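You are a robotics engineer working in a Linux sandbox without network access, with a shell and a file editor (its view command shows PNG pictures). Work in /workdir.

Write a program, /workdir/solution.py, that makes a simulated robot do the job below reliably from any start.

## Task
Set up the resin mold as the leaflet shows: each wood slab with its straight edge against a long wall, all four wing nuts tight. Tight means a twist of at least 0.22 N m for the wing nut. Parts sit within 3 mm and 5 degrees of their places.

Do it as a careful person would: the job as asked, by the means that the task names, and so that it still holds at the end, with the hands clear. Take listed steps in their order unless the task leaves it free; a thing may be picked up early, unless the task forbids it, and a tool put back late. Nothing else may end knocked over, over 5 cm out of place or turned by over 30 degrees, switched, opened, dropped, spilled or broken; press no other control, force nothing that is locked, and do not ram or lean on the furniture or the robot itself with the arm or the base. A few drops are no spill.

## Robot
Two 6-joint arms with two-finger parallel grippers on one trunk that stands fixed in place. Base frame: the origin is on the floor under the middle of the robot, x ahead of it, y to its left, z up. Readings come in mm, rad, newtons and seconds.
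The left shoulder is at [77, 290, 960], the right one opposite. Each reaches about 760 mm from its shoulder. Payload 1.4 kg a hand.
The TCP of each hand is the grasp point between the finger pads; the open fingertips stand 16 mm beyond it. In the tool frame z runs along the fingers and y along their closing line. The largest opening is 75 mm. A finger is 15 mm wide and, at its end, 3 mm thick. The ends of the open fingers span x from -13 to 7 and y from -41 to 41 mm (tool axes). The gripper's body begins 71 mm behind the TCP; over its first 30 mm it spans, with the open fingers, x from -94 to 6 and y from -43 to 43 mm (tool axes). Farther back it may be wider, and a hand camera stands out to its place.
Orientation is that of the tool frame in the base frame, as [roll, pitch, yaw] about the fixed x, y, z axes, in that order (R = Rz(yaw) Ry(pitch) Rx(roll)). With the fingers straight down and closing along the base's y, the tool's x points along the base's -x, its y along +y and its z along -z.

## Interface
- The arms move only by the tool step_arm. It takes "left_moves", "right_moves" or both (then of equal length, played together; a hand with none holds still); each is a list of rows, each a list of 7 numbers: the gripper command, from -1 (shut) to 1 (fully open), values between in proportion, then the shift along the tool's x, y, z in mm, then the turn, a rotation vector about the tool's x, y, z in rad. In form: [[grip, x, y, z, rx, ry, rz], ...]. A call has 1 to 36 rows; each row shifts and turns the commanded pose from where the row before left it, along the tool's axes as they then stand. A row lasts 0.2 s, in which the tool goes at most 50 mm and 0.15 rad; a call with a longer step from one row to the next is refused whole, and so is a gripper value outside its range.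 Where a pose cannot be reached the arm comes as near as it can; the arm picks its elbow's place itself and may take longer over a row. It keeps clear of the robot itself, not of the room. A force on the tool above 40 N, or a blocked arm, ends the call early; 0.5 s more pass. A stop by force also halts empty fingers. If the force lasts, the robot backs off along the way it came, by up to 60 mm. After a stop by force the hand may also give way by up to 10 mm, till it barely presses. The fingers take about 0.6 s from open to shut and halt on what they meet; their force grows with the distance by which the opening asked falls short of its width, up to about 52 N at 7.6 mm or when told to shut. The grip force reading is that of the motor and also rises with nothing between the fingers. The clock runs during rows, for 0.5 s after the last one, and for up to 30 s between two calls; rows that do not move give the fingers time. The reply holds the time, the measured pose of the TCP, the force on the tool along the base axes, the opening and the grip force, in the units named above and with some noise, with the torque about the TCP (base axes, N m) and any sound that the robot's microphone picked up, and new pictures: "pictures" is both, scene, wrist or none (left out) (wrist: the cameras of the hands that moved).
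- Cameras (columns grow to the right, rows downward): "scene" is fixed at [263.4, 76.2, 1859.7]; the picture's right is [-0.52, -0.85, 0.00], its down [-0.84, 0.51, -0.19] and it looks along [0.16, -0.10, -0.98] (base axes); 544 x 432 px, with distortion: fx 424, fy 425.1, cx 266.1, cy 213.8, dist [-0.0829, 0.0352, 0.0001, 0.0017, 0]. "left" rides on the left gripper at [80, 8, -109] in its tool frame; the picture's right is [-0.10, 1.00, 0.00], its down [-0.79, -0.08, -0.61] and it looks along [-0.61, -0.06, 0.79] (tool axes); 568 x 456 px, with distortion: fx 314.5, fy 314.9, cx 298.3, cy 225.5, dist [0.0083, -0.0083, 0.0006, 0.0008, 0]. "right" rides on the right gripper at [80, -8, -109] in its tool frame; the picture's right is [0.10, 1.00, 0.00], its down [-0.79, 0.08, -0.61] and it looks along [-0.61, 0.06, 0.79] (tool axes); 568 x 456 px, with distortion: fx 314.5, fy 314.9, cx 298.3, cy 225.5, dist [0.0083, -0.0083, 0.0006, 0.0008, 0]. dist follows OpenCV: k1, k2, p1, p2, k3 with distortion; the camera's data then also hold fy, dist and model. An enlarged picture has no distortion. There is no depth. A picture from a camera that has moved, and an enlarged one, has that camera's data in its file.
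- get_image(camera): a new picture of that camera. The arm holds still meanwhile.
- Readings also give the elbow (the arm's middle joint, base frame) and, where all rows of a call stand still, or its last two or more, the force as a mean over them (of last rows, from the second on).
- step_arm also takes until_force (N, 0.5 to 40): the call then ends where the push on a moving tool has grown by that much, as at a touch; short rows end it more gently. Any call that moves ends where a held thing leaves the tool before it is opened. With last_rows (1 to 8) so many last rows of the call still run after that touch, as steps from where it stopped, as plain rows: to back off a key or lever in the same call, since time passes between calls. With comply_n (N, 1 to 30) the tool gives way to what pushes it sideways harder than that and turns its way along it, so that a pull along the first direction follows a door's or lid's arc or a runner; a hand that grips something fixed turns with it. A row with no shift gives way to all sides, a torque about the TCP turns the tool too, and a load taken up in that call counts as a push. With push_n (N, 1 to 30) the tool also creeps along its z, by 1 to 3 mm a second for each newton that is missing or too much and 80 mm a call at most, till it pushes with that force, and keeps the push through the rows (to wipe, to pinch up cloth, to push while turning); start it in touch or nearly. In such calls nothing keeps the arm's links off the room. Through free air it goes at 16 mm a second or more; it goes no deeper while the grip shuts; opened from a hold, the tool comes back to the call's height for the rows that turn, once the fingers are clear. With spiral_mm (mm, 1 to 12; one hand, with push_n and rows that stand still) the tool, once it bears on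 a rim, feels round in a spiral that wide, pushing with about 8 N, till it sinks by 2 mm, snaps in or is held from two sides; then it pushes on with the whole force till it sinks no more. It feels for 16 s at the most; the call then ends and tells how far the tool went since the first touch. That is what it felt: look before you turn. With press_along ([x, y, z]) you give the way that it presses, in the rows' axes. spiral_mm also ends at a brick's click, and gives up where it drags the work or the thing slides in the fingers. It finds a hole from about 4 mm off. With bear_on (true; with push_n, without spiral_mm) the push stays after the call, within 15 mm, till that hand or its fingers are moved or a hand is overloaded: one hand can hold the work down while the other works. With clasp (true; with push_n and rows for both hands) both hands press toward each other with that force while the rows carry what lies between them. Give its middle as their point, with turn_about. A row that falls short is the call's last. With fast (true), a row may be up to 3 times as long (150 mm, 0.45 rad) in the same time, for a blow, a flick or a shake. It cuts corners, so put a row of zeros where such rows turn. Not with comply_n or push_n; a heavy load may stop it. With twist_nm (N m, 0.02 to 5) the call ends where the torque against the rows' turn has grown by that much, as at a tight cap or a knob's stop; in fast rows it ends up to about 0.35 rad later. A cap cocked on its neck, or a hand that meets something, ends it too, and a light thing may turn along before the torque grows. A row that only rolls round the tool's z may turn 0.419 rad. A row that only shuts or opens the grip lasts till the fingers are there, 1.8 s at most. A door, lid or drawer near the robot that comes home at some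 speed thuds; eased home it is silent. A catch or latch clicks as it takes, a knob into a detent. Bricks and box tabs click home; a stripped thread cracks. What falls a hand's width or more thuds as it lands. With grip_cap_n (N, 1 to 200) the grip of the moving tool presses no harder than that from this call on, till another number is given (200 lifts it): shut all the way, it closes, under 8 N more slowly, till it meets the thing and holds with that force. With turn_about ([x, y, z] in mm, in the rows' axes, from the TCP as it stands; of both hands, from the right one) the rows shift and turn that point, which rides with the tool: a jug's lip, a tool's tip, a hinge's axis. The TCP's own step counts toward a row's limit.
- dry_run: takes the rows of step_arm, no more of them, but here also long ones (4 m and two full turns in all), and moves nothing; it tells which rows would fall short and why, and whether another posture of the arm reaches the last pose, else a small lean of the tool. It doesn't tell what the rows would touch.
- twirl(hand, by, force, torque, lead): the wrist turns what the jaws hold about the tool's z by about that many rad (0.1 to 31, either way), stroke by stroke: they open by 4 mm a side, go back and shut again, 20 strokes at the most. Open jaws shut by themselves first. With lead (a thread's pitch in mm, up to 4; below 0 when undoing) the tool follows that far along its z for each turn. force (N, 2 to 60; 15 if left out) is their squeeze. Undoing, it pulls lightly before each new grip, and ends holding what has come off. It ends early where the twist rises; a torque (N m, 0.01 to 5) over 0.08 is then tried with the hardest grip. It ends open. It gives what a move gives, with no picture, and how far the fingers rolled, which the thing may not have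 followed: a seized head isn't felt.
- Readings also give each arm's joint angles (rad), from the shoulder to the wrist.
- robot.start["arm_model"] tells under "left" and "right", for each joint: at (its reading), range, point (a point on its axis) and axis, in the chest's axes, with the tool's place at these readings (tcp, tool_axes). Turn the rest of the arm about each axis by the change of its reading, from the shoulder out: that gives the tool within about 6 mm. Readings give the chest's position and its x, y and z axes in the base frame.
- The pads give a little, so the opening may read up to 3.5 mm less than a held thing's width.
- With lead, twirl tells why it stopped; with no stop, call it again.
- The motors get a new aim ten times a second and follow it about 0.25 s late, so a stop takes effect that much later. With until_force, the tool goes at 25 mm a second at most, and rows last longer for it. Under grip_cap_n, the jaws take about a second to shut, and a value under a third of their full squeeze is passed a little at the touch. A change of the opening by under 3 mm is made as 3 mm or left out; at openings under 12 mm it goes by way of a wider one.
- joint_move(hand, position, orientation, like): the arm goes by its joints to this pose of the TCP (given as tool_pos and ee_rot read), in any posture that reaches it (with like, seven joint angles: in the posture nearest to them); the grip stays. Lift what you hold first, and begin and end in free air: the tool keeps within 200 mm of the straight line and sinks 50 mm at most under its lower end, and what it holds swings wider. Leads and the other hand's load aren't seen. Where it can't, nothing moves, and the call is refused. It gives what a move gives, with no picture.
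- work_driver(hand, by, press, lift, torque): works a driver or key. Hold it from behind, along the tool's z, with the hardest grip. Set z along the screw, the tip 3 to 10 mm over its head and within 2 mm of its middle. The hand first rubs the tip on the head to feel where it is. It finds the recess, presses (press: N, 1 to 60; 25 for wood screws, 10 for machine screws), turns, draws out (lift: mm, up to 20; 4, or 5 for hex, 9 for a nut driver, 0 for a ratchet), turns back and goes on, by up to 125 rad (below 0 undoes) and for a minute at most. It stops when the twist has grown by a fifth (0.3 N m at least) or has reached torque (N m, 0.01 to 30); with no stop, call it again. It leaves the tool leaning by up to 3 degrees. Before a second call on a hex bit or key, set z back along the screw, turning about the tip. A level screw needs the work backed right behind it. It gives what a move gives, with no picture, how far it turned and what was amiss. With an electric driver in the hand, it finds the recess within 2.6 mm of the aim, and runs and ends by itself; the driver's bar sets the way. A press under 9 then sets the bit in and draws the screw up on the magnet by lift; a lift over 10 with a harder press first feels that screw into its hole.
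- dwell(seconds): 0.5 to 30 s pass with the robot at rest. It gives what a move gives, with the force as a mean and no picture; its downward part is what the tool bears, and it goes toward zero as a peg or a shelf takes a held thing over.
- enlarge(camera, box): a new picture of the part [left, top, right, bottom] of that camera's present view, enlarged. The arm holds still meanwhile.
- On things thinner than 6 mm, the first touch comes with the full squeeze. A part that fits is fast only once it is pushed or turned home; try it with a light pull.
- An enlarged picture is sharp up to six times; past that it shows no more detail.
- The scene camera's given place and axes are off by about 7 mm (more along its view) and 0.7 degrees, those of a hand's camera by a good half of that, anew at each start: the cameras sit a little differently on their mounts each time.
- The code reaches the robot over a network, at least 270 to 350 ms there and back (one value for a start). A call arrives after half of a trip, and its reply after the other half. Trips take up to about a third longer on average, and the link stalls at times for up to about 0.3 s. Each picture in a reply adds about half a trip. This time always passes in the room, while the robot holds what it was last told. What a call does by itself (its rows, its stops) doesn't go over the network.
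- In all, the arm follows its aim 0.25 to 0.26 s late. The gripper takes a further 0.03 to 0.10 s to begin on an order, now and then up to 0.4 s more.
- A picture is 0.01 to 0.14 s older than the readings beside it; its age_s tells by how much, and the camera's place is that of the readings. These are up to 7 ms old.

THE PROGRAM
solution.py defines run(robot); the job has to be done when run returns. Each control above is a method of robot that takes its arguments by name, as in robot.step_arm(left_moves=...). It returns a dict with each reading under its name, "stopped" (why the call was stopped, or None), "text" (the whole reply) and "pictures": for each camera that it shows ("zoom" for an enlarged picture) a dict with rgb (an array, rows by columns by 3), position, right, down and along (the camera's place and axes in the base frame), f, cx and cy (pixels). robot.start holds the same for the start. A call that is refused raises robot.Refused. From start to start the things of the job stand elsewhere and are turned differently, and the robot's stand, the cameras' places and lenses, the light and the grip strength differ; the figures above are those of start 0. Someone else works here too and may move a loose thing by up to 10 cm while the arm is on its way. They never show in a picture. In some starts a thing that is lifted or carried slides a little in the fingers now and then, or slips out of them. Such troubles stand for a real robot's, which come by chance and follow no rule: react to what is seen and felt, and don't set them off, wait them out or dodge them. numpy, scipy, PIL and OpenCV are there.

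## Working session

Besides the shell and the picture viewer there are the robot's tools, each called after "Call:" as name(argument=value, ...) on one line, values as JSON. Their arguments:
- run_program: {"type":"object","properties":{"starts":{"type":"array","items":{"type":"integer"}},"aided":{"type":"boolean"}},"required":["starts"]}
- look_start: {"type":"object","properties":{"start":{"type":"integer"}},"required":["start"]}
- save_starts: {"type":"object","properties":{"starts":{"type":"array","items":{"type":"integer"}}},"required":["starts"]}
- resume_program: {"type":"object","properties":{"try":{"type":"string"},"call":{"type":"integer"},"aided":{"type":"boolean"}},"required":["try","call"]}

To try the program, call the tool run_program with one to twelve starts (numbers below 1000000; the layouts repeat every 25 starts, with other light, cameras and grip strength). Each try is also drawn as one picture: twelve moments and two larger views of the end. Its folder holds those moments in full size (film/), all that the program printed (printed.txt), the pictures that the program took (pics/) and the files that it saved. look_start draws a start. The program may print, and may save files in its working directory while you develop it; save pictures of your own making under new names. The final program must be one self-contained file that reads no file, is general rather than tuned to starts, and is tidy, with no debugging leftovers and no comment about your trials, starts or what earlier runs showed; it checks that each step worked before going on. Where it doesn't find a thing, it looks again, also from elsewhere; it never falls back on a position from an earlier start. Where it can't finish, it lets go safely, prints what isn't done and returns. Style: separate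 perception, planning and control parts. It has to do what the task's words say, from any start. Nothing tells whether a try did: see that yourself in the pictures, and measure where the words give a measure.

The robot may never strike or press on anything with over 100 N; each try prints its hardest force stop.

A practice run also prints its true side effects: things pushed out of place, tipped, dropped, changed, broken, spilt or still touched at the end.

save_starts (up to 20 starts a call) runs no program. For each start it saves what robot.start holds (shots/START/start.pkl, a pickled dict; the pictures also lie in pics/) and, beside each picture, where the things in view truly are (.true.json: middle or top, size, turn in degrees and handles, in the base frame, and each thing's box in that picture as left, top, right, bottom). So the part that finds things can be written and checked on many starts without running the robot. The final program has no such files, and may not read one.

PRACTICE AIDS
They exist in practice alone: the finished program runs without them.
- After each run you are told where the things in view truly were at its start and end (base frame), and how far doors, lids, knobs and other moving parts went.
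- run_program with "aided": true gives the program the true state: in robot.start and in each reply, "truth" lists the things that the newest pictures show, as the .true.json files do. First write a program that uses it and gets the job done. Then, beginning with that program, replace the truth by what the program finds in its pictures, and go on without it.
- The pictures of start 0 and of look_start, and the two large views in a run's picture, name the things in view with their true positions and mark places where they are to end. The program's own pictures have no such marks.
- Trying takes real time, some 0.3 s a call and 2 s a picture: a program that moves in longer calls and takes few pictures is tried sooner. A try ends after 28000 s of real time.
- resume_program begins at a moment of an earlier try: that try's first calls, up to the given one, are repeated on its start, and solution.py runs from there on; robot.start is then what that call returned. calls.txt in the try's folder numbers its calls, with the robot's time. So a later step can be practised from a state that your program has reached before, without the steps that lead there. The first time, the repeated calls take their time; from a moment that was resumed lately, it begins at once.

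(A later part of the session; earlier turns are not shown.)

View /tmp/a.png

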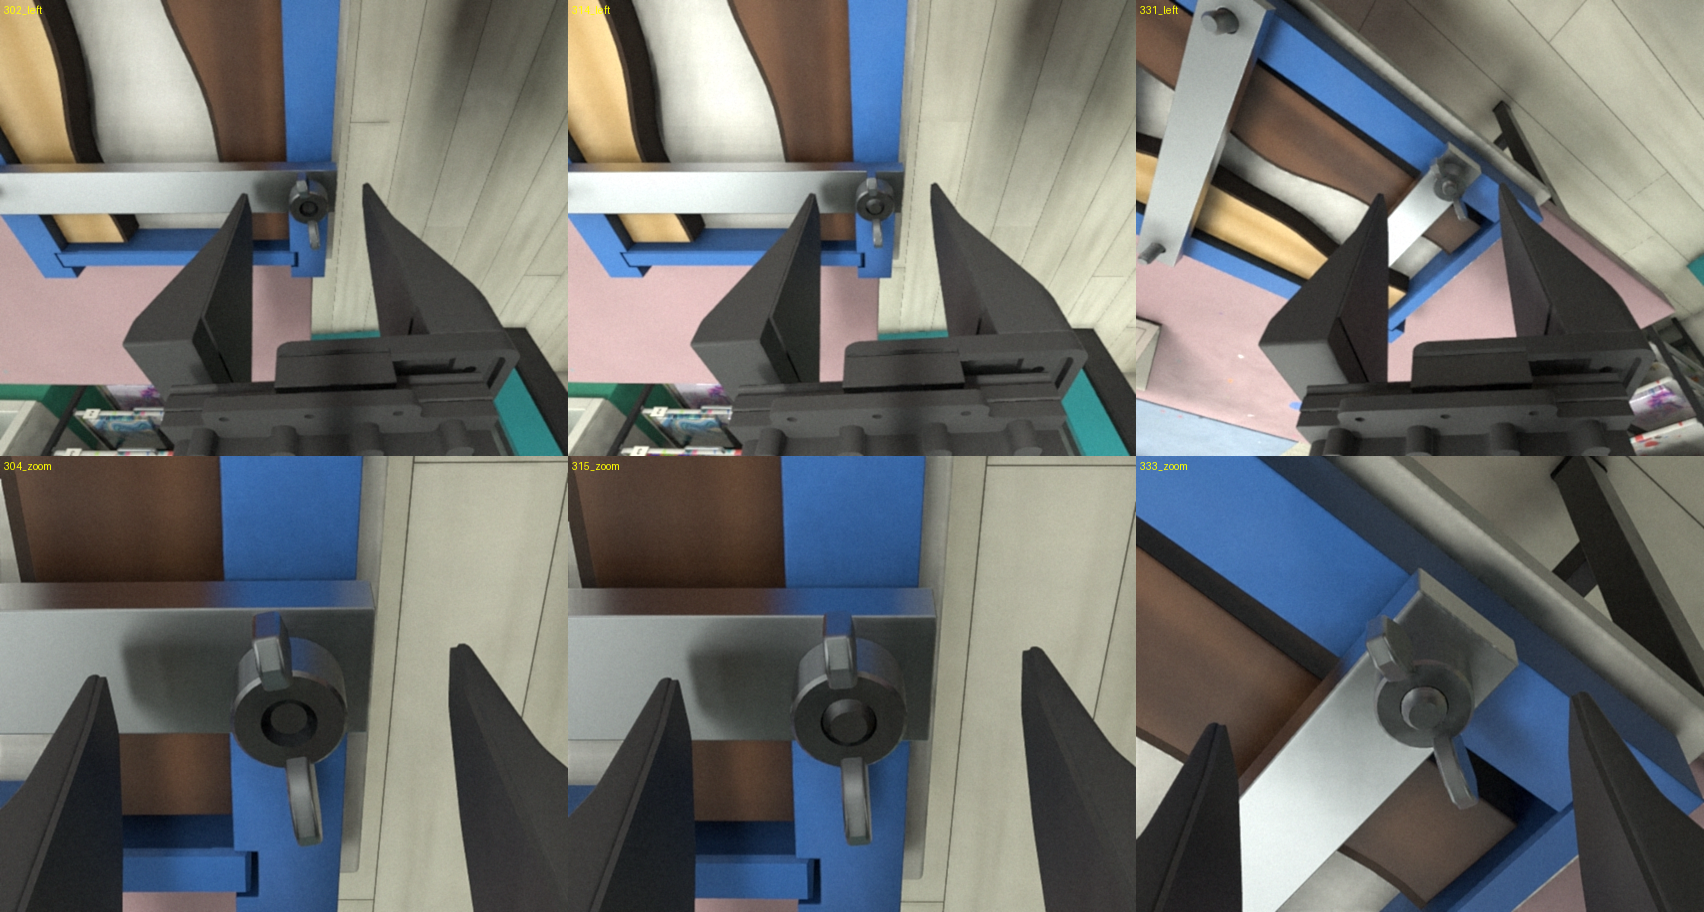

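```bash
cd /workdir; cat src/f_planning.py | sed -n 1,415p
```

```text
# ======================================================================================
# Planning
# ======================================================================================
MOST_STRETCH, MOST_PITCH = 513.0, 1.5
BANK = 0.6  # the share of a lying nut's roll by which the hand tilts, so that the wing tips do not skid on the pads
BRINK = 80.0  # a part that falls this near the table's edge may go over it
OVERHANG = 13.0  # how far the base may stand out over the table's edge, with its feet still on the table


def hanging(hand, point, lean=0.0, roll=0.0):
    """The tool pointing down at a point; at no roll its camera is toward the arm's foot, and it leans that way."""
    azimuth = np.arctan2(*(np.asarray(point) - hand.foot[:3, 3])[1::-1])
    return pose(rot_z(azimuth) @ rot_y(-lean) @ rot_z(roll) @ DOWN, point)


def strain(hand, tool):
    """How near the arm's limits the pose is: 0 is easy, infinite is beyond them."""
    true_joints, stretch = hand.true_joints(tool)
    joints = hand.readings(true_joints)
    room = min(*(joints - JOINT_LIMITS[0]), *(JOINT_LIMITS[1] - joints), MOST_PITCH - true_joints[3])
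    if stretch > MOST_STRETCH or room < 0.05:
        return np.inf
    return max(0, (stretch - 470) / 30) ** 2 + max(0, (0.2 - room) / 0.12) ** 2


def drawn_in(hand, tool, radius=np.inf):
    """The pose, moved toward the arm's foot till it is within the radius and within reach."""
    way = (tool[:3, 3] - hand.foot[:3, 3]) * [1, 1, 0]
    for distance in np.arange(min(radius, norm(way)), 180, -4):
        nearer = shifted(tool, way * (distance / norm(way) - 1))
        if strain(hand, nearer) < np.inf:
            return nearer
    return None


def parking_pose(hand, eye):
    """A folded pose, out to the arm's own side, that hides least of the work area from the eye."""
    spots = np.array([(x, y, TABLE_HEIGHT) for x in range(300, 700, 40) for y in range(-500, 700, 40)], float)
    rays = (spots - eye) / norm(spots - eye, axis=1, keepdims=True)
    options = []
    for azimuth, height in itertools.product(rad(np.arange(15, 101, 17)), (930, 1010)):
        way = np.sign(hand.foot[1, 3]) * azimuth
        tool = hanging(hand, (*(hand.foot[:2, 3] + 200 * np.array([np.cos(way), np.sin(way)])), height))
        joints = apply(hand.foot, arm_chain(hand.joints_for(tool))[0])
        links = along_line([*joints[1:5], tool[:3, 3]], 30)[0] - eye
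        hidden_share = (norm(np.cross(links[:, None], rays), axis=2).min(axis=0) < 60).mean()
        options.append((hidden_share + 0.01 * abs(azimuth - 1) + strain(hand, tool), tool))
    return cheapest(options)


def lookouts(hand):
    """Poses from which the hand's camera sees, by turns, all of the table that the arm can reach."""
    for (radius, lean), azimuth in itertools.product(((390, 5), (240, -10)), rad([-40, -5, 30, 65])):
        way = np.sign(hand.foot[1, 3]) * azimuth
        point = (*(hand.foot[:2, 3] + radius * np.array([np.cos(way), np.sin(way)])), TABLE_HEIGHT + 190)
        yield hanging(hand, point, rad(lean))


def hover(hand, relief, points, tool, least, margin=12):
    """The lowest pose over the given one in which the points, in the tool's axes, are well clear."""
    for height in np.arange(least, 200, 10):
        above = drawn_in(hand, raised(tool, height))
        if above is not None and relief.clearance(apply(above, points), margin) > 10:
            return above
    return None


def peril(world, points):
    """How far the points are into the brink of the table: 0 is clear of it, 1 is at the edge."""
    return np.maximum(0, 1 - world.on_table(points) / BRINK)


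def route(world, arm, goal):
    """Joint readings that lead the hand to the goal clear of everything, and keep what it holds over the table.

    Near an end that is itself close to something, the way may be as close, by each of two sideways margins.
    """
    hand, relief, points = arm.hand, Relief(world), arm.points()
    first, last, ends = hand.joints, hand.joints_for(goal), [hand.pose, goal]
    tight = {margin: [min(10, relief.clearance(apply(end, points), margin)) for end in ends] for margin in (4, 12)}
    ways, detours = [[]], [(0, np.inf), (0, 420), (0, 320)] + [(BRINK, np.inf)] * (arm.load is not None)
    for height, (inland, radius) in itertools.product((80, 100, 120, 145, 180), detours):
        vias = [shifted(end, (inland * peril(world, [end[:3, 3]])[0] if inland else 0, 0,
                              max(0, relief.level + height - end[2, 3]))) for end in ends]
        vias = [drawn_in(hand, via, radius) for via in vias]
        if all(via is not None for via in vias):
            vias = [hand.joints_for(via) for via in vias]
            ways += [vias[:1], vias[1:], vias]

    def poses(way):
        return [hand.pose_at(joints) for a, b in zip([first, *way], [*way, last])
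                for joints in np.linspace(a, b, 2 + int(np.abs((b - a) * [30, 20, 20, 15, 15, 8]).max()))]

    def cost(way):
        length = np.abs(np.diff([first, *way, last], axis=0)).sum() + 0.1 * len(way)
        if arm.load is None:
            return length
        track = np.array([apply(tool, arm.load.state[:3, 3]) for tool in poses(way)])
        return length + norm(np.diff(track, axis=0), axis=1) @ peril(world, track[1:]) ** 2 / 40

    def shortfall(way):
        worst = 0.0
        for tool, (margin, gaps) in itertools.product(poses(way), tight.items()):
            wanted = min(25, *(gap - 2 + 0.15 * norm(tool[:3, 3] - end[:3, 3]) for gap, end in zip(gaps, ends)))
            worst = max(worst, (wanted - relief.clearance(apply(tool, points), margin)) / margin)
        return worst

    ways.sort(key=cost)
    free = next((way for way in ways if shortfall(way) == 0), None)
    return [*(min(ways, key=shortfall) if free is None else free), last]


class Grasp:
    """A way to hold a part by its long sides, with the tool leaning about its closing line.

    Only an exact grasp will do for mounting a part, or for standing a lying one up. Short is by how much
    the fingertips stop before a nut's middle, room by how much the fingers open wider than the part.
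    Fingers that have shut on the part as they should stand apart by something between the spans.
    """

    def __init__(self, shape, offset, turn, lean, short=0.0, room=16.0):
        (low, high), lying = shape.sides(offset), shape is not shape.kind
        self.shape, self.width = shape, high - low
        self.opening = 52.0 if shape is NUT else self.width + room
        rotation = rot_z(turn) @ rot_y(-lean) @ DOWN
        tips = box((-7, 6), [0], [FINGERTIP]) @ rotation.T
        pinch = rotation[:, 2] * (14 if shape is NUT else 8) + rot_z(turn)[:, 0] * short
        height = shape.tip_height + short / 2
        self.tool = pose(rotation, (offset - pinch[0], (low + high) / 2 - pinch[1], height - tips[:, 2].min()))
        slope = (shape.sides(offset + 4)[1] - shape.sides(offset - 4)[1]) / 8 if shape.kind in SLAB_PLACES else 0
        self.cost = (offset / 30) ** 2 + (lean / rad(25)) ** 2 + (slope / 0.25) ** 2 + short + 16 - room
        self.exact, self.spans = abs(offset) <= 40 and abs(lean) < rad(36), (self.width - 3.6, self.width + 2.4)
        if lying:
            self.exact &= abs(offset) >= 20 and offset * rotation[0, 2] < 0.1
            self.cost += abs(offset) < 30  # it leaves the other hand less room
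        if shape.kind is NUT:
            self.suit_nut(turn, lean, short, lying)

    def suit_nut(self, turn, lean, short, lying):
        """An upright nut is best held by its hub, a lying one along its axis; it is stood up by its wing tips."""
        askew, overlap = abs(wrap(turn, np.pi)), max(NutShape.WING[:, 0].max() * abs(np.cos(turn)), 6) - short
        unsteady = 2 * (np.pi / 2 - askew) if lying else askew
        self.cost += min(2 + 2 * lying, (unsteady / rad(20)) ** 2) + 5 * max(0, 2 - overlap)
        self.exact = askew < rad(1) and lean < rad(50) if lying else askew < rad(16) and lean == 0
        if lying or not self.exact:
            self.spans = (14 if self.exact else 1.2, self.opening)
        if lying and self.exact:
            bank, axis = BANK * self.shape.roll, flat(0, 0, NutShape.HUB_RADIUS)
            lift = (self.opening / 2 + 3) * abs(np.tan(bank))
            self.tool = axis @ pose(rot_x(bank)) @ inv(axis) @ raised(self.tool, lift)

    def strain(self, hand, frame):
        return strain(hand, frame @ self.tool)

    def misses_feet(self):
        openings = (round(self.width), round(self.opening))
        return all(clearance(self.shape.extras, apply(self.tool, hand_points(opening))) > 4 for opening in openings)

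    def fits(self, relief, frame, opening):
        return relief.clearance(apply(frame @ self.tool, hand_points(round(opening))), 2) > 1


@functools.cache
def grasps(shape):
    """The ways to hold a shape, the best first."""
    if shape.kind is NUT:
        leans = [*((lean, 0) for lean in (-22, 0, 15, 30, 40, 47, 53)), (55, 4), (56, 8), (57, 12), (58, 16)]
        ways = [(0 if shape is NUT else 2.5 * np.cos(2 * turn) - 1.5, turn, rad(lean), short)
                for turn in rad(np.arange(0, 360, 15)) for lean, short in leans]
    else:
        offsets = [offset for offset in range(-60, 61, 10) if abs(offset) < shape.length / 3]
        ends = [side * (shape.length / 2 - inset) for side in (-1, 1) for inset in (12, 35)]
        ways = [*itertools.product(offsets, (0, np.pi), rad([-22, -11, 0, 10, 20, 28, 35, 43])),
                *itertools.product(ends, (0, np.pi), rad([0, 20, 35])),
                *itertools.product(offsets[::2], (0, np.pi), rad([0, 20, 35]), [0], [5])]
    options = sorted((Grasp(shape, *way) for way in ways), key=lambda grasp: grasp.cost)
    return [grasp for grasp in options if shape.kind is not BAR or grasp.misses_feet()]


def holds(arms, relief, frame, candidates, opening=None):
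    """The cost of each pair of an arm and a grasp that works on a part at this pose."""
    out = {}
    for grasp in candidates:
        costs = {(arm, grasp): grasp.cost / 2 + grasp.strain(arm.hand, frame) for arm in arms}
        if min(costs.values()) < np.inf and grasp.fits(relief, frame, opening(grasp) if opening else grasp.opening):
            out.update((hold, cost) for hold, cost in costs.items() if cost < np.inf)
    return out


def free_places(world, relief, shape):
    """Places on the table, near the robot, where a part has room all round; its ends may overhang."""
    out, near, margin = [], world.outline[:, 0].min(), 30 if shape.kind is NUT else 10
    middle = at_height(rectangle(shape.length / 2, shape.width), 0)
    for x, y in itertools.product(np.arange(max(near + 28, 270), 580, 22), np.arange(-540, 700, 25)):
        for yaw in np.arange(0, shape.period - 0.1, np.pi / 8):
            place = flat(x, y, world.level, yaw)
            if (relief.clearance(apply(place, shape.underside), margin) > -1
                    and world.on_table(apply(place, middle)).min() > 14):
                out.append(place)
    return out


def best_few(costs, count):
    """The cheapest holds of each arm and each way round, with their costs."""
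    groups = {}
    for arm, grasp in sorted(costs, key=costs.get):
        groups.setdefault((arm, grasp.tool[1, 1] > 0), []).append((arm, grasp))
    kept = [hold for group in groups.values() for hold in group[:count]]
    return {hold: costs[hold] for hold in sorted(kept, key=costs.get)}


class Transfer:
    """One carry of a part: by which arm, in which grasp and to which pose; final unless to a stop on the way."""

    def __init__(self, cost, body, hold, place, final):
        self.cost, self.body, (self.arm, self.grasp), self.place, self.final = cost, body, hold, place, final


def release_opening(grasp):
    return grasp.opening if grasp.shape.kind is NUT else grasp.width + 6


def plan_stop(world, body, places, firsts, seconds, best):
    """A carry in one of the first holds to a place from which one of the second goes on, if that beats the best."""
    def first_fit(costs, place):
        for (arm, grasp), cost in costs.items():
            cost += grasp.cost / 2 + grasp.strain(arm.hand, place)
            if cost < np.inf and grasp.fits(relief, place, grasp.opening):
                return cost, (arm, grasp)
        return np.inf, None

    relief, spots = Relief(world, [body]), np.reshape([place[:2, 3] for place in places], (-1, 2))
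    tolls = 2 + norm(spots - body.pose[:2, 3], axis=1) / 250 + 3 * peril(world, spots) ** 2
    for toll, place in sorted(zip(tolls, places), key=lambda entry: entry[0]):
        if best and toll + min(firsts.values()) + min(seconds.values(), default=0) > best.cost:
            break
        onward = first_fit(seconds, place)[0] if seconds else 0
        cost, hold = first_fit(firsts, place) if onward < np.inf else (np.inf, None)
        if toll + cost + onward < (best.cost if best else np.inf):
            best = Transfer(toll + cost + onward, body, hold, place, False)
    return best


def plan_transfer(world, arms, body, goals, zones=(), last_arms=None):
    """The next carry that brings a part toward one of the goals, or just out of the zones; None if there is none."""
    shape, others = body.shape, Relief(world, [body])
    starts = holds(arms, Relief(world), body.pose, grasps(shape))
    exact = [grasp for grasp in grasps(shape) if grasp.exact]
    ends, goal_of = {}, {}
    for goal in goals:
        for (arm, grasp), cost in holds(last_arms or arms, others, goal, exact, release_opening).items():
            cost += grasp.strain(arm.hand, raised(goal, 55)) / 2
            if cost < ends.get((arm, grasp), np.inf):
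                ends[arm, grasp], goal_of[arm, grasp] = cost, goal
    plans = [Transfer(starts[hold] + ends[hold], body, hold, goal_of[hold], True) for hold in ends if hold in starts]
    best = min(plans, key=lambda plan: plan.cost, default=None)
    if not starts or (goals and not ends) or (best and best.cost < 4):
        return best
    places = free_places(world, Relief(world, [body], zones), shape)
    places = [place for place in places if apart(place, body.pose) > 20]
    best = (plan_stop(world, body, places, best_few(starts, 8), best_few(ends, 8), best)
            or plan_stop(world, body, places, best_few(starts, 60), best_few(ends, 60), None))
    if best is None:
        # Two stops are needed: the first one only has to be well away from here.
        places = [place for place in places if apart(place, body.pose) > 120]
        best = plan_stop(world, body, places, best_few(starts, 60), {}, None)
        if best:
            best.cost += 20
    return best


def tipped_up(world, nut, zones):
    """Poses on the free table in which a lying nut is tipped up so far that it drops onto its underside.

    One that leans back on its wings is too far from that for the wrist: it is laid on its side first.
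    """
    tipped = pose(rot_y(-(nut.shape.dip or rad(68))) @ rot_x(-BANK * nut.shape.roll))
    tipped = raised(tipped, -min(apply(tipped, solid.corners)[:, 2].min() for solid in nut.shape.extras))
    places = free_places(world, Relief(world, [nut], zones), nut.shape)[::7]
    return [place @ tipped for place in sorted(places, key=lambda place: norm((place - nut.pose)[:2, 3]))]


def meeting_poses(world, giver, shape):
    """Poses of a lying long part, in the air between the arms, with the side to come up toward the other arm."""
    side = SIDE[giver.name]
    meeting = pose(rot_x(-side * np.pi / 4) @ rot_z(np.pi * (side > 0)), (380, 0, world.level + 130))
    return [meeting @ flat(0, 0, 0, turn) for turn in np.arange(0, 6, shape.period)]


def plan_handover(giver, taker):
    """The grasp in which the taker best takes the giver's lying part by its other two sides."""
    frame, shape, options = giver.load.upright_pose, giver.load.shape.righted, []
    for grasp in grasps(shape):
        tool, points = frame @ grasp.tool, apply(grasp.tool, hand_points(round(grasp.opening)))
        if clearance(hand_solids(round(giver.opening + 10)), apply(inv(giver.pose) @ frame, points)) > 9:
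            options.append((grasp.cost + strain(taker.hand, tool) + strain(taker.hand, slid(tool, z=-70)), grasp))
    return cheapest(options)


def plan_rake(world, arms, body):
    """For a long part out of reach: an arm, and the poses between which its open fingers pull the part nearer."""
    relief, others, options = Relief(world), Relief(world, [body]), []
    offsets, leans = np.linspace(-0.4, 0.4, 9), rad([15, 25, 35, 42, 48])
    for arm, side, offset, lean in itertools.product(arms, (-1, 1), offsets, leans):
        rotation = rot_z(side * np.pi / 2) @ rot_y(-lean) @ DOWN
        tip = (offset * body.shape.length, side * (body.shape.width / 2 + 7 + body.shape.height * np.tan(lean)), 4)
        start = body.pose @ pose(rotation, tip - rotation @ [6, 0, FINGERTIP])
        way = -side * body.pose[:3, 1]
        outward = (start[:3, 3] - arm.hand.foot[:3, 3]) * [1, 1, 0]
        gain, cost = -way @ outward / norm(outward), strain(arm.hand, start) + 8 * offset ** 2 + lean
        if gain < 0.2 or cost == np.inf or relief.clearance(apply(start, hand_points(50)), 2) < 1:
            continue
        for length in (130, 100, 70, 45):
            end, frame = shifted(start, way * length), shifted(body.pose, way * (length - 25))
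            if (strain(arm.hand, end) < np.inf and others.clearance(apply(end, hand_points(50)), 2) > 1
                    and world.on_table([frame[:3, 3]])[0] > 50):
                crowded = others.clearance(apply(frame, body.shape.sole), 2) < -1
                options.append((cost - gain * length / 25 + 3 * crowded, (arm, start, end)))
    return cheapest(options)


def plan_nudge(world, arms, slab, x):
    """An arm, and the poses between which its shut fingers push a slab toward its wall at this x of the slab."""
    relief, options = Relief(world), []
    for arm, turn, lean, room in itertools.product(arms, (0, np.pi), rad([-22, -11, 0, 10, 20, 28, 35]), (12, 9)):
        rotation = rot_z(turn) @ rot_y(-lean) @ DOWN
        tips = box((-7, 6), [0], [FINGERTIP]) @ rotation.T
        edge = slab.shape.sides(x)[1]
        local = pose(rotation, (x - 10 * rotation[0, 2], edge + room, 4 - tips[:, 2].min()))
        start, end = slab.pose @ local, world.base.pose @ SLAB_PLACES[slab.shape] @ shifted(local, [0, 3 - room, 0])
        cost = strain(arm.hand, start) + strain(arm.hand, end) + (lean / rad(25)) ** 2 - room / 10 + 0.5 * arm.parked
        if cost < np.inf and relief.clearance(apply(start, hand_points(0)), 2) > 1:
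            options.append((cost, (arm, start, end)))
    return cheapest(options)


def plan_strokes(hand, stud):
    """The strain of half turns round a stud, and the tool's yaw against the stud's axes in their middle."""
    def worst(yaw):
        return max(strain(hand, stud @ flat(0, 0, z, yaw + turn) @ pose(DOWN))
                   for z in (18, 42) for turn in np.linspace(-np.pi / 2, np.pi / 2 + 0.2, 5))

    ahead = yaw_of(inv(stud) @ hanging(hand, stud[:3, 3]) @ pose(DOWN))
    return min((worst(ahead + rad(roll)) + abs(roll + 5) / 200, ahead + rad(roll)) for roll in (-15, -5, 5))


def surround(shape, frame, margin):
    """The corners of a rectangle on the table round a part at this pose."""
    corners = rectangle(shape.length + 2 * margin, shape.width + 2 * margin)
    return apply(frame, at_height(corners, 0))[:, :2].astype(np.float32)


def swept_zone(start, goal):
    """The outline of the table that the base covers on its way, with room for a finger round its goal."""
    return cv2.convexHull(np.vstack([surround(BASE, start, 3), surround(BASE, goal, 18)]))[:, 0]


def in_zone(world, zone):
    """The loose parts that reach into an outline."""
    return [body for body in world.loose()
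            if any(cv2.pointPolygonTest(zone, (float(x), float(y)), False) > 0
                   for x, y, _ in apply(body.pose, body.shape.sole))]


def supported(world, berth, slack=0.0):
    """Whether the base rests safely on the table at this place."""
    corners = BASE.outline + [0, OVERHANG + slack] * (BASE.outline < 0)
    return world.on_table(apply(berth, at_height(corners, 0))).min() > 0


def near_berth(world, y):
    """The place for the base at this y that is as near the arms as the table's edge allows, or None."""
    berths = (flat(x, y, world.level, -np.pi / 2) for x in np.arange(400, 520, 2.0))
    return next((berth for berth in berths if supported(world, berth)), None)


def screwing_strain(arms, berth):
    """The strain of turning round the hardest of the studs, with the base at this place."""
    return max(min(plan_strokes(arm.hand, berth @ place)[0] for arm in arms) for place in NUT_PLACES)


def screwing_berth(world, arms):
    """The nearest place for the base, along the table's edge, at which an arm can turn round every stud."""
    options = [(1000, world.base.pose)]
    for berth in (near_berth(world, y) for y in np.arange(-320, 321, 20)):
        if berth is not None:
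            crowd, way = len(in_zone(world, swept_zone(world.base.pose, berth))), abs(berth - world.base.pose)[1, 3]
            options.append((3 * screwing_strain(arms, berth) + way / 150 + 5 * crowd, berth))
    return cheapest(options)


def plan_retreat(world, arms, body):
    """The nearest place for the base that leaves room for the fingers round a loose part."""
    base, start = world.base, world.base.state
    try:
        for step in sorted(itertools.product(range(-240, 241, 30), (-30, 0, 30)), key=norm)[1:]:
            base.state = slid(start, *step)
            zone = cv2.convexHull(np.vstack([surround(BASE, frame, 0) for frame in (start, base.state)]))
            if (supported(world, base.pose, 5) and not in_zone(world, zone)
                    and holds(arms, Relief(world), body.pose, grasps(body.shape))):
                return base.pose
        return None
    finally:
        base.state = start


def plan_tow(world, arms, goal):
    """The arm, the mounted part and the grasp on it by which the base is best slid to the goal."""
    relief, options = Relief(world), []
    for handle in world.mounted(BAR) or world.mounted(LONG_WALL):
        for (arm, grasp), cost in holds(arms, relief, handle.pose, grasps(handle.shape)).items():
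            lever = abs((handle.state @ grasp.tool)[0, 3]) / 100
            cost += grasp.cost + grasp.strain(arm.hand, goal @ handle.state) + lever
            options.append((cost, (arm, handle, grasp)))
    return cheapest(options)
```

```bash
cd /workdir; cat dev/cp.py dev/res.sh dev/_res.py dev/full.py dev/mk.py; sed -n 260,310p src/b_models.py; ls runs/079_start307; grep -n "STEP" runs/079_start307/log.txt | head -20
```

```text
# offline: load a checkpoint
exec(open('/workdir/dev/core.py').read())
import os;os.chdir('/tmp')
exec(open('/workdir/dev/dbg.py').read())
os.chdir('/workdir')
def load(run,cp): return Unpick(open('/workdir/runs/%s/cp_%s.pkl'%(run,cp),'rb')).load()[1]
def calls(run):
    f=open('/workdir/runs/%s/calls.pkl'%run,'rb');out=[]
    while True:
        try: out.append(pickle.load(f))
        except EOFError: return out
def decode(d): return {**d,'pictures':{c:{**p,'rgb':cv2.imdecode(p['rgb'],1)} for c,p in d.get('pictures',{}).items()}}
class Tape:
    Refused=KeyError
    def __init__(s,run,n,first=0): s.c=calls(run);s.i=n-first;s.start=decode(s.c[s.i][2])
    def __getattr__(s,name):
        def f(**k):
            s.i+=1;n,kk,d=s.c[s.i];assert n==name,(n,name);return decode(d)
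        return f
def replay(run,cp,first=0):
    global LOGF
    os.chdir('/tmp');p='/workdir/runs/%s/cp_%s.pkl'%(run,cp);n=Unpick(open(p,'rb')).load()[0]
    return restore(Tape(run,n,first),p)
def marks(W,sight,v,k=4,bodies=None):
    im=cv2.resize(v.rgb.astype(np.uint8),None,fx=k,fy=k,interpolation=cv2.INTER_CUBIC);lens=sight.camera.pose
    zoom=v.focal[0]/sight.views[0].focal[0]
    for b in bodies or W.known():
        e=find_edges(v,lens,b,W.blockers(sight,b),np.ceil(2.5*zoom))
        if e is None: continue
        P,ac,fo,me,w=e;px=v.project(apply(inv(lens)@b.pose,P));er=(px*ac).sum(1,keepdims=True)-fo
        ok=((abs(er)<.6+.5*zoom)&(me>.04)).any(1)
        for p,o in zip(px,ok): cv2.circle(im,(int(round(p[0]*k+(k-1)/2)),int(round(p[1]*k+(k-1)/2))),2,(0,255,0) if o else (255,0,0),-1)
    return im
#!/bin/bash
# res.sh RUN CHECKPOINT: builds a solution that goes on from a checkpoint
cd /workdir; cat > dev/_res.py <<EOF
def run(robot):
    try: restore(robot,'/workdir/runs/$1/cp_$2.pkl').work()
    except SystemExit: pass
EOF
python dev/mk.py dbg.py _res.py; grep "checkpoint $2" runs/$1/log.txt
def run(robot):
    H=restore(robot,'/workdir/runs/049_start159/cp_13.pkl');W=H.world
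    for a in H.arms:
        a.note_readings();a.aim=a.joints+a.sag;a.stuck=np.zeros(6);a.parked=True;a.order=a.opening
    for nut in W.loose(NUT): W.lose(nut,fallen=True)
    W.belief.loosen(W.base,on_plane(10,3))
    H.work()
def run(robot):
    try: Job(Recorder(robot)).work()
    except SystemExit: pass
import sys,glob
src=''.join(open(f).read() for f in sorted(glob.glob('/workdir/src/[a-z]_*.py')))
for f in sys.argv[1:]: src+='\n'+open('/workdir/dev/'+f).read()
open('/workdir/solution.py','w').write(src.rstrip()+'\n');compile(src,'s','exec')
    wavy = np.c_[xs, edge + np.array(widths[::-1])]
    straight = [(-108.2, edge), (108.2, edge)]
    return Shape(name + " slab", name, np.vstack([straight, wavy]), 18.0, 3.5,
                 footprint=np.vstack([straight, wavy + [0, BARK]]))


BASE = BaseShape("mold base", "white", rectangle(279.3, 199.3), PLATE_TOP - 0.3, None, period=np.pi)
LONG_WALL = Shape("long wall", "blue", long_wall_outline(), WALL_HEIGHT, 6.0,
                  holes=[(-STUD_X, 0, 4.4), (STUD_X, 0, 4.4)])
SHORT_WALL = BevelledShape("short wall", "blue", rectangle(147, 10), WALL_HEIGHT, 7.0, footprint=rectangle(149, 12),
                           period=np.pi)
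WALNUT = slab_shape("walnut", [32.1, 30.9, 30.7, 31.8, 32.7, 33.4, 33.6, 34.1, 34.7, 36.6, 39.8, 43.0,
                               45.4, 46.2, 45.3, 43.3, 41.2, 39.8, 39.0, 38.3, 37.0, 35.4])
MAPLE = slab_shape("maple", [33.0, 36.4, 40.3, 43.0, 44.3, 44.4, 43.5, 42.7, 42.3, 42.2, 41.9, 40.8,
                             38.3, 34.8, 31.6, 29.8, 29.3, 30.4, 32.4, 34.2, 35.3, 35.8])
BAR = Shape("clamp bar", "metal", rectangle(189.7, 23.6), 17.5, 6.0,
            holes=[(-STUD_Y, 0, 4.65), (STUD_Y, 0, 4.65)], period=np.pi)
NUT = NutShape("wing nut", "metal", circle(0, 0, 8.4, 32), 10.2, 2.5, holes=[(0, 0, 4.35)],
               footprint=circle(0, 0, NutShape.HUB_RADIUS, 16), period=np.pi)
BAR_ON_SIDE = LyingBarShape(outline=rectangle(189.7, 9.6), tip_height=8.0, **rolled(BAR, 23.8))
LYING = {LONG_WALL: [Shape(outline=rectangle(263.6, 25.6), tip_height=6.0, period=np.pi, **rolled(LONG_WALL, 21.8))],
         SHORT_WALL: [BevelledShape(outline=rectangle(147, 24), footprint=rectangle(149, 26), tip_height=2.5,
                                    period=np.pi, **rolled(SHORT_WALL, 12.0))],
         BAR: [BAR_ON_SIDE, UpturnedBarShape(outline=BAR.outline, holes=BAR.holes, tip_height=2.0, period=np.pi,
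                                             **rolled(BAR_ON_SIDE, 9.6, BAR_ON_SIDE.height / 2))],
         NUT: [LyingNutShape(rad(roll), rad(dip)) for roll, dip in ((22, 0), (-22, 0), (0, 38))],
         **{shape.kind: [shape, UpturnedSlabShape(shape)] for shape in map(EdgewiseSlabShape, (WALNUT, MAPLE))}}
LEAFLET_WIDTH, LEAFLET_HEIGHT, LEAFLET_DEPTH, LEAFLET_SLOPE = 420.0, 265.0, 200.0, 0.53
KIT = {BASE: 1, LONG_WALL: 2, SHORT_WALL: 2, MAPLE: 1, WALNUT: 1, BAR: 2, NUT: 4}

# Where the leaflet puts each part, in the base's axes: x to the robot's right, y away from it.
INNER_FACE, SLAB_TOP = STUD_Y - LONG_WALL.width / 2, PLATE_TOP + WALNUT.height
BAR_TOP = SLAB_TOP + BAR.height
NEAR_WALL, FAR_WALL = flat(0, -STUD_Y, PLATE_TOP), flat(0, STUD_Y, PLATE_TOP, np.pi)
SHORT_WALL_PLACES = [flat(side * NOTCH_X, 0, PLATE_TOP, np.pi / 2) for side in (-1, 1)]
SLAB_PLACES = {WALNUT: flat(0, WALNUT.width / 2 - INNER_FACE, PLATE_TOP),
               MAPLE: flat(0, INNER_FACE - MAPLE.width / 2, PLATE_TOP, np.pi)}
BAR_PLACES = [flat(side * STUD_X, 0, SLAB_TOP, np.pi / 2) for side in (-1, 1)]
NUT_PLACES = [flat(x, y, BAR_TOP) for x, y in STUDS]


# ======================================================================================
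# Models of the hand and the arm
# ======================================================================================
SIDE = {"left": 1, "right": -1}
FULL_OPENING, FINGERTIP = 75.0, 16.0
DOWN = np.diag([-1.0, 1.0, -1.0])
UPPER_ARM, FOREARM, WRIST = 264.0, np.array([-60.0, 0.0, 245.0]), 74.0
TOOL = np.array([44.0, 0.0, 166.3])  # from the wrist's centre to the TCP, in the tool's axes
# The joints: azimuth, shoulder, elbow, wrist pitch, wrist tilt, roll.
JOINT_LIMITS = np.array([[-2.5, -1.5, 0.3, -1.536, -1.53, -2.06], [2.5, 2.06, 3.05, 1.536, 1.53, 2.06]])
calls.pkl
calls.txt
cp_00.pkl
cp_01.pkl
cp_02.pkl
cp_03.pkl
cp_04.pkl
cp_05.pkl
cp_06.pkl
cp_07.pkl
cp_08.pkl
cp_09.pkl
cp_10.pkl
cp_11.pkl
cp_12.pkl
cp_13.pkl
cp_14.pkl
cp_15.pkl
film
film.png
log.txt
ov
pics
printed.txt
solution.py
2:  0 STEP 0 finding the parts
67: 19 STEP 1 the near long wall
84: 38 STEP 2 the far long wall
143:102 STEP 3 a short wall
159:114 STEP 4 a short wall
175:127 STEP 5 the walnut slab
201:152 STEP 6 the walnut slab against its wall
209:160 STEP 7 the maple slab
227:173 STEP 8 the maple slab against its wall
235:179 STEP 9 a clamp bar
251:192 STEP 10 a clamp bar
269:206 STEP 11 a wing nut
329:277 STEP 12 a wing nut
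378:338 STEP 13 a wing nut
427:397 STEP 14 a wing nut
478:464 STEP 15 putting the mold back
```

```bash
cd /workdir; sed -n 1,200p src/e_world.py; sed -n 60,200p src/g_control.py
```

```text
# ======================================================================================
# Perception: the map of the table and the parts
# ======================================================================================
TABLE_HEIGHT, TABLE_SPREAD = 740.0, 25.0  # a work table's usual height, till the cameras tell
WORK_AREA = np.array([[150.0, -750.0], [900.0, 850.0]])


def on_plane(shift, turn_deg):
    """The spread of a thing that lies on a level face."""
    return spread([shift, shift, 0.05], [0.03, 0.03, turn_deg])


class Sight:
    """Pictures from one place of a camera, with what hides things in them."""

    def __init__(self, camera, views, screens):
        self.camera, self.views, self.screens = camera, views, screens
        self.table = camera.table_tint(views[0])


class Relief:
    """How high things stand on the table, as a grid. Zones are outlines to keep free."""
    STEP = 2.0

    def __init__(self, world, but=(), zones=()):
        self.level, self.grown = world.level, {}
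        layers = [(outline, self.level + 5) for outline in zones]
        solids = [(frame, solid) for frame, steps, _ in world.furniture() for solid in steps]
        for body in world.resting():
            if body not in but:
                solids += [(body.pose, solid) for solid in body.shape.extras]
                corners = apply(body.pose, at_height(body.shape.footprint, body.shape.height))
                layers.append((corners, corners[:, 2].max()))
        for frame, solid in solids:
            corners = apply(frame, solid.corners)
            layers.append((cv2.convexHull(corners[:, :2].astype(np.float32))[:, 0], corners[:, 2].max()))
        self.heights = np.full(self.cells(WORK_AREA[1])[::-1], self.level, np.float32)
        self.last = self.cells(WORK_AREA[1]) - 1
        for outline, top in sorted(layers, key=lambda layer: layer[1]):
            cv2.fillPoly(self.heights, [self.cells(outline)], float(top))

    def cells(self, points):
        return ((points[..., :2] - WORK_AREA[0]) / self.STEP).round().astype(np.int32)

    def clearance(self, points, margin):
        """How high the points are over everything within the margin to their sides."""
        if margin not in self.grown:
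            size = 2 * round(margin / self.STEP) + 1
            self.grown[margin] = cv2.dilate(self.heights, cv2.getStructuringElement(cv2.MORPH_ELLIPSE, (size, size)))
        columns, rows = np.clip(self.cells(points), 0, self.last).T
        return (points[:, 2] - self.grown[margin][rows, columns]).min()

    def resting(self, shape, x, y, yaw):
        """The pose against the table in which a part at this place comes to rest on what lies under it."""
        xs, slopes = np.linspace(-0.48, 0.48, 41) * shape.length, np.linspace(-0.3, 0.3, 61) * (shape.kind is not NUT)
        cells = np.clip(self.cells(apply(flat(x, y, 0, yaw), np.outer(xs, [1, 0, 0]))), 0, self.last)
        profile = ndimage.grey_opening(self.heights[cells[:, 1], cells[:, 0]], 3) - self.level
        heights = (profile - np.outer(slopes, xs)).max(axis=1)
        best = np.argmin(heights + np.abs(slopes))
        return flat(x, y, heights[best], yaw) @ pose(rot_y(-np.arctan(slopes[best])))


class World:
    """Where the table and the parts are believed to be."""

    def __init__(self):
        self.belief = Belief()
        self.table = self.belief.add(Node(None, flat(0, 0, TABLE_HEIGHT)), spread([0, 0, TABLE_SPREAD], 0))
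        self.bodies = [self.belief.add(Body(shape, None, np.eye(4)), np.zeros(6))
                       for shape, count in KIT.items() for _ in range(count)]
        self.base = self.bodies[0]
        self.outline, self.leaflet = None, None

    @property
    def level(self):
        return self.table.pose[2, 3]

    def known(self, shape=None):
        return [body for body in self.bodies if body.parent is not None and shape in (None, body.shape.kind)]

    def lost(self, shape=None):
        return [body for body in self.bodies if body.parent is None and shape in (None, body.shape)]

    def loose(self, shape=None):
        return [body for body in self.known(shape) if body.parent is self.table and body is not self.base]

    def mounted(self, shape=None):
        return [body for body in self.known(shape) if body.parent is self.base]

    def resting(self):
        return [body for body in self.known() if not isinstance(body.parent, Hand)]

    def attach(self, body, parent, local, sigma):
        body.parent, body.state = parent, local
        self.belief.forget(body, sigma)

    def perch(self, body, place, shift, turn_deg):
        """Puts a body at a place against the table; if that is off its top, height and tilt are unsure."""
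        loft = spread([0, 0, 4], [8, 8, 0]) * (abs(place[2, 3]) > 3)
        self.attach(body, self.table, place, on_plane(shift, turn_deg) + loft)

    def lay(self, body, frame, shift=3.0, turn_deg=2.0):
        self.attach(body, self.table, flat(frame[0, 3], frame[1, 3], 0, yaw_of(frame)), on_plane(shift, turn_deg))

    def lose(self, body, fallen=False):
        self.attach(body, None, np.eye(4), np.zeros(6))
        body.shape, body.fallen = body.shape.kind, body.fallen or fallen

    def blockers(self, sight, but):
        return sight.screens() + [(body.pose, body.shape.solids, 1.0) for body in self.known() if body is not but]

    def in_sight(self, sight):
        lens, view, out = inv(sight.camera.pose), sight.views[0], []
        for body in self.known():
            local = apply(lens @ body.pose, body.shape.rim[::8])
            if (view.shows(view.project(local)) & (local[:, 2] > 30)).any():
                out.append(body)
        return out

    def refine(self, sight, reaches=(8, 4, 2.5), start=None, extra=()):
        """Fits everything in sight to the pictures."""
        for body in self.bodies:
            body.seen, body.support = 0.0, 0.0
        return fit(self.belief, sight.views, sight.camera, self.in_sight(sight) + list(extra), sight.screens,
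                   reaches, start)

    def group(self, body):
        """The body and what is mounted on it."""
        return [body] + [other for other in self.known() if other.parent is body]

    def agreement(self, bodies=None):
        """How much edge of the bodies the last fit saw, and the share of it that agreed."""
        bodies = bodies or self.bodies
        seen = sum(body.seen for body in bodies)
        return seen, sum(body.seen * body.support for body in bodies) / max(seen, 1)

    def confirms(self, body, least=0.6):
        return self.agreement(self.group(body))[1] > least

    def tallies(self):
        return [(body.seen, body.support) for body in self.bodies]

    def go_back(self, saved, tallies):
        """Returns to what an earlier fit gave."""
        self.belief.restore(saved)
        for body, tally in zip(self.bodies, tallies):
            body.seen, body.support = tally

    def update(self, sight, doubts=None, wide=False):
        """Fits all in sight. Where that goes badly it searches by colour: first for a shift of the
        whole view, then for each doubted body within its spread."""
        before, outcomes, doubts = self.belief.save(), [], doubts or {}
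        large = [body for body in self.in_sight(sight) if body.shape.kind is not NUT]
        still = [body for body in large if body.parent is not sight.camera.parent]
        searches = [(None, []), (None, still)][::-1 if wide else 1]
        searches += [(body, [other for other in self.group(body) if other in large]) for body in doubts]
        for doubted, group in searches:
            if outcomes and not group:
                continue
            self.belief.restore(before)
            if doubted is not None:
                self.belief.loosen(doubted, doubts[doubted])
            start = None
            if group:
                start = sweep(self.belief, sight.views[0], sight.camera, group, sight.table, sight.screens())
            self.refine(sight, start=start)
            seen, share = self.agreement()
            outcomes.append((seen * (share - 0.5) - 5 * len(outcomes), self.belief.save(), self.tallies()))
            sure = all(self.confirms(body, 0.86 if isinstance(body.parent, Hand) else 0.7) for body in doubts)
            if sure and share > 0.75:
                break
        self.go_back(*max(outcomes, key=lambda outcome: outcome[0])[1:])
        for body in large:
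            if body not in self.group(self.base) and body.seen > 40 and 0.4 < body.support < 0.92:
                self.align_ends(sight, body)

    def align_ends(self, sight, body):
        """Slides a long part along itself if its ends and holes clearly show elsewhere; its sides fit anywhere."""
        lens, blockers, view = sight.camera.pose, self.blockers(sight, body), self.sharpest(sight, body)
        before, local, support, scores = self.belief.save(), body.state, body.support, {}
        for shift in range(-70, 71, 2):
            body.state = slid(local, shift)
            scores[shift] = edge_score(view, lens, body, blockers, 1.5, crosswise=True) @ [1, -0.1]
        body.state, shift = local, max(scores, key=lambda shift: scores[shift] + 3 * (abs(shift) < 4))
        if abs(shift) >= 4:
            tallies, body.state = self.tallies(), slid(local, shift)
            self.belief.loosen(body, spread(3 * np.abs(local[:3, 0]), 0))
            self.refine(sight, (4, 2.5))
            log('   ALERT slid along', body.shape.name, shift, body.seen, '%.2f -> %.2f' % (support, body.support), scores[shift] - max(scores[k] for k in (-2, 0, 2)))
            if body.support < support + 0.04:
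                self.go_back(before, tallies)

    def facing(self, sight, body):
        """1 if a long wall's notches show on the side where they are believed to be, -1 if on the other, else 0."""
        if body.shape is not LONG_WALL or body.support < 0.6:
            return 0
        blockers = self.blockers(sight, body)
        contrast = sum(notch_contrast(view, sight.camera.pose, body, blockers) for view in sight.views)
        return np.sign(contrast) * (abs(contrast) > 0.25)

        if ease:
            marks = np.arange(len(path))
            progress = np.convolve(np.pad(marks, 2, "edge"), np.ones(3) / 3, "valid")
            path = np.array([np.interp(progress, marks, column) for column in np.transpose(path)]).T
        grip = float(np.clip(2 * self.order / FULL_OPENING - 1, -1, 1))
        return [[grip, *map(float, step)] for step in steps(path)]

    def drive(self, aims, pace=35.0, turn_pace=0.13, look=False, opening=None, ease=False, **options):
        """Leads the joints' aim through the given values, once the fingers are at the opening if one is given."""
        rows, aims, self.parked = [], [bent(aim, 0.33) for aim in aims], False
        if opening is not None:
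            self.order = opening
            rows = self.rows([self.aim], pace, turn_pace, False)
        if aims:
            rows += self.rows(aims, pace, turn_pace, ease)
        for first in range(0, len(rows), 36):
            pictures = "wrist" if look and first + 36 >= len(rows) else "none"
            moves = {f"{self.name}_moves": rows[first:first + 36]}
            reply = self.rig.call("step_arm", pictures=pictures, **moves, **options)
            if reply["stopped"]:
                self.aim, self.stuck = self.joints, np.zeros(6)
                if "twist_nm" in options and "torque" in reply["stopped"]:
                    return
                raise Mishap(f"the {self.name} arm was stopped: {reply['stopped']}")
        self.aim = aims[-1] if aims else self.aim

    def lead(self, start, end):
        """By how much the aim must lead for the joints to go from start to end against friction."""
        return np.clip(self.stuck + 3 * (end - start), -STICTION, STICTION)

    def travel(self, path, learn=0.7, **options):
        """Moves freely through the joint readings of the path."""
        aims, start = [], self.joints
        for joints in path:
            self.stuck = self.lead(start, joints)
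            aims.append(joints + self.sag + self.stuck)
            start = joints
        self.drive(aims, ease=True, **options)
        if norm((arm_chain(path[-1])[2] - arm_chain(self.joints)[2])[:3, 3]) > 35:
            self.aim, self.sag, self.stuck = self.joints, np.zeros(6), np.zeros(6)
            raise Mishap(f"the {self.name} arm did not get where it was sent")
        self.sag = np.clip(self.sag + learn * (path[-1] - self.joints), -MOST_SAG, MOST_SAG)

    def press(self, poses, force=(0, 0, 0), **options):
        """Leads the tool through the poses, with the aim beyond them by what gives the force, in N."""
        aims, start = [], self.joints
        for tool, push in zip(poses, np.broadcast_to(force, (len(poses), 3))):
            joints = self.hand.joints_for(tool)
            points, axes, frame = arm_chain(joints)
            self.stuck, start = self.lead(start, joints), joints
            torques = np.cross(axes, frame[:3, 3] - points) @ push / 1000
            aims.append(joints + self.sag + self.stuck + torques / STIFFNESS)
        self.drive(aims, **options)

    def relax(self, **options):
        """Brings the aim back to where the tool is, so that it stops pressing."""
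        self.stuck = np.zeros(6)
        self.drive([self.joints + self.sag], **options)

    def line(self, start, end, step=25.0):
        """Joint readings along the straight way between two poses."""
        way = difference(end, start)
        count = max(1, int(np.ceil(max(norm(way[:3]) / step, norm(way[3:]) / 0.12))))
        return [self.hand.joints_for(blend(start, end, (i + 1) / count)) for i in range(count)]

    def move(self, *targets, **options):
        """Moves freely along straight ways through the poses."""
        starts = (self.pose, *targets)
        self.travel([joints for a, b in zip(starts, targets) for joints in self.line(a, b)], **options)

    def miss(self, target):
        return difference(target, self.pose)

    def settle(self, target, across=0.8, along=1.5, tries=4, turn=0.012):
        """Corrects till the tool is within so many mm of the pose, sideways and in height."""
        for _ in range(tries):
            miss = self.miss(target)
            if norm(miss[:2]) < across and abs(miss[2]) < along and norm(miss[3:]) < turn:
                break
            self.move(target, learn=0.5)

    def set_opening(self, opening, **options):
        self.drive([], opening=opening, **options)

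    @property
    def twist(self):
        """The torque against a clockwise turn of the hanging tool, in N m."""
        return self.reading("ft_torque")[2]

    def carrying(self, frame):
        """The tool's pose that puts what it holds at the frame."""
        return frame @ inv(self.load.state)

    def points(self):
        """Points all over the hand and what it holds, in the tool's axes."""
        points = hand_points(round(max(self.order, self.opening)))
        if self.load is None:
            return points
        return np.vstack([points, apply(self.load.state, self.load.shape.underside)])

    def screens(self):
        """What of the hand hides things from its camera."""
        return [(self.pose, hand_solids(round(self.opening)), 1.5 if self.fingers_seen else 7.0)]

    def calibrate_camera(self, sight):
        """Finds where the camera sits, from the open fingertips in its picture."""
        belief = self.rig.world.belief
        before = belief.save()
        tips = [Body(FingerShape(side), self.hand, pose(position=(0, side * self.opening / 2, 0))) for side in (-1, 1)]
        fit(belief, sight.views, self.camera, tips, reaches=(20, 12, 6, 3, 2.5))
        self.fingers_seen = min(tip.support for tip in tips) > 0.85
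        if not self.fingers_seen:
            belief.restore(before)

    def body_screens(self):
        """What of the arm hides things from other cameras."""
        points = apply(self.hand.true_foot, arm_chain(self.joints)[0])
        joints = [points[0] - 150 * UP, *points[1:5], apply(self.pose, (-30, 0, -70)), self.camera.pose[:3, 3]]
        cube = box(*[(-42, 42)] * 3)
        links = [Solid(np.vstack([a + cube, b + cube])) for a, b in zip(joints, joints[1:])]
        return [(np.eye(4), links, 0.0), (self.pose, hand_solids(round(self.opening)), 5.0)]


class Rig:
    """The robot with its two arms and three cameras."""

    def __init__(self, robot, world):
        self.robot, self.world, self.reply = robot, world, robot.start
        self.arms = [Arm(self, name) for name in SIDE]
        picture = robot.start["pictures"]["scene"]
        self.scene_camera = world.belief.add(Camera(None, picture_pose(picture), picture), spread(8, 0.6))

    def call(self, control, **arguments):
        try:
            reply = getattr(self.robot, control)(**arguments)
        except self.robot.Refused as refusal:
            raise Mishap(f"{control} was refused: {refusal}") from refusal
        if "left_tool_pos" in reply:
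            self.reply = reply
            for arm in self.arms:
                arm.note_readings()
```

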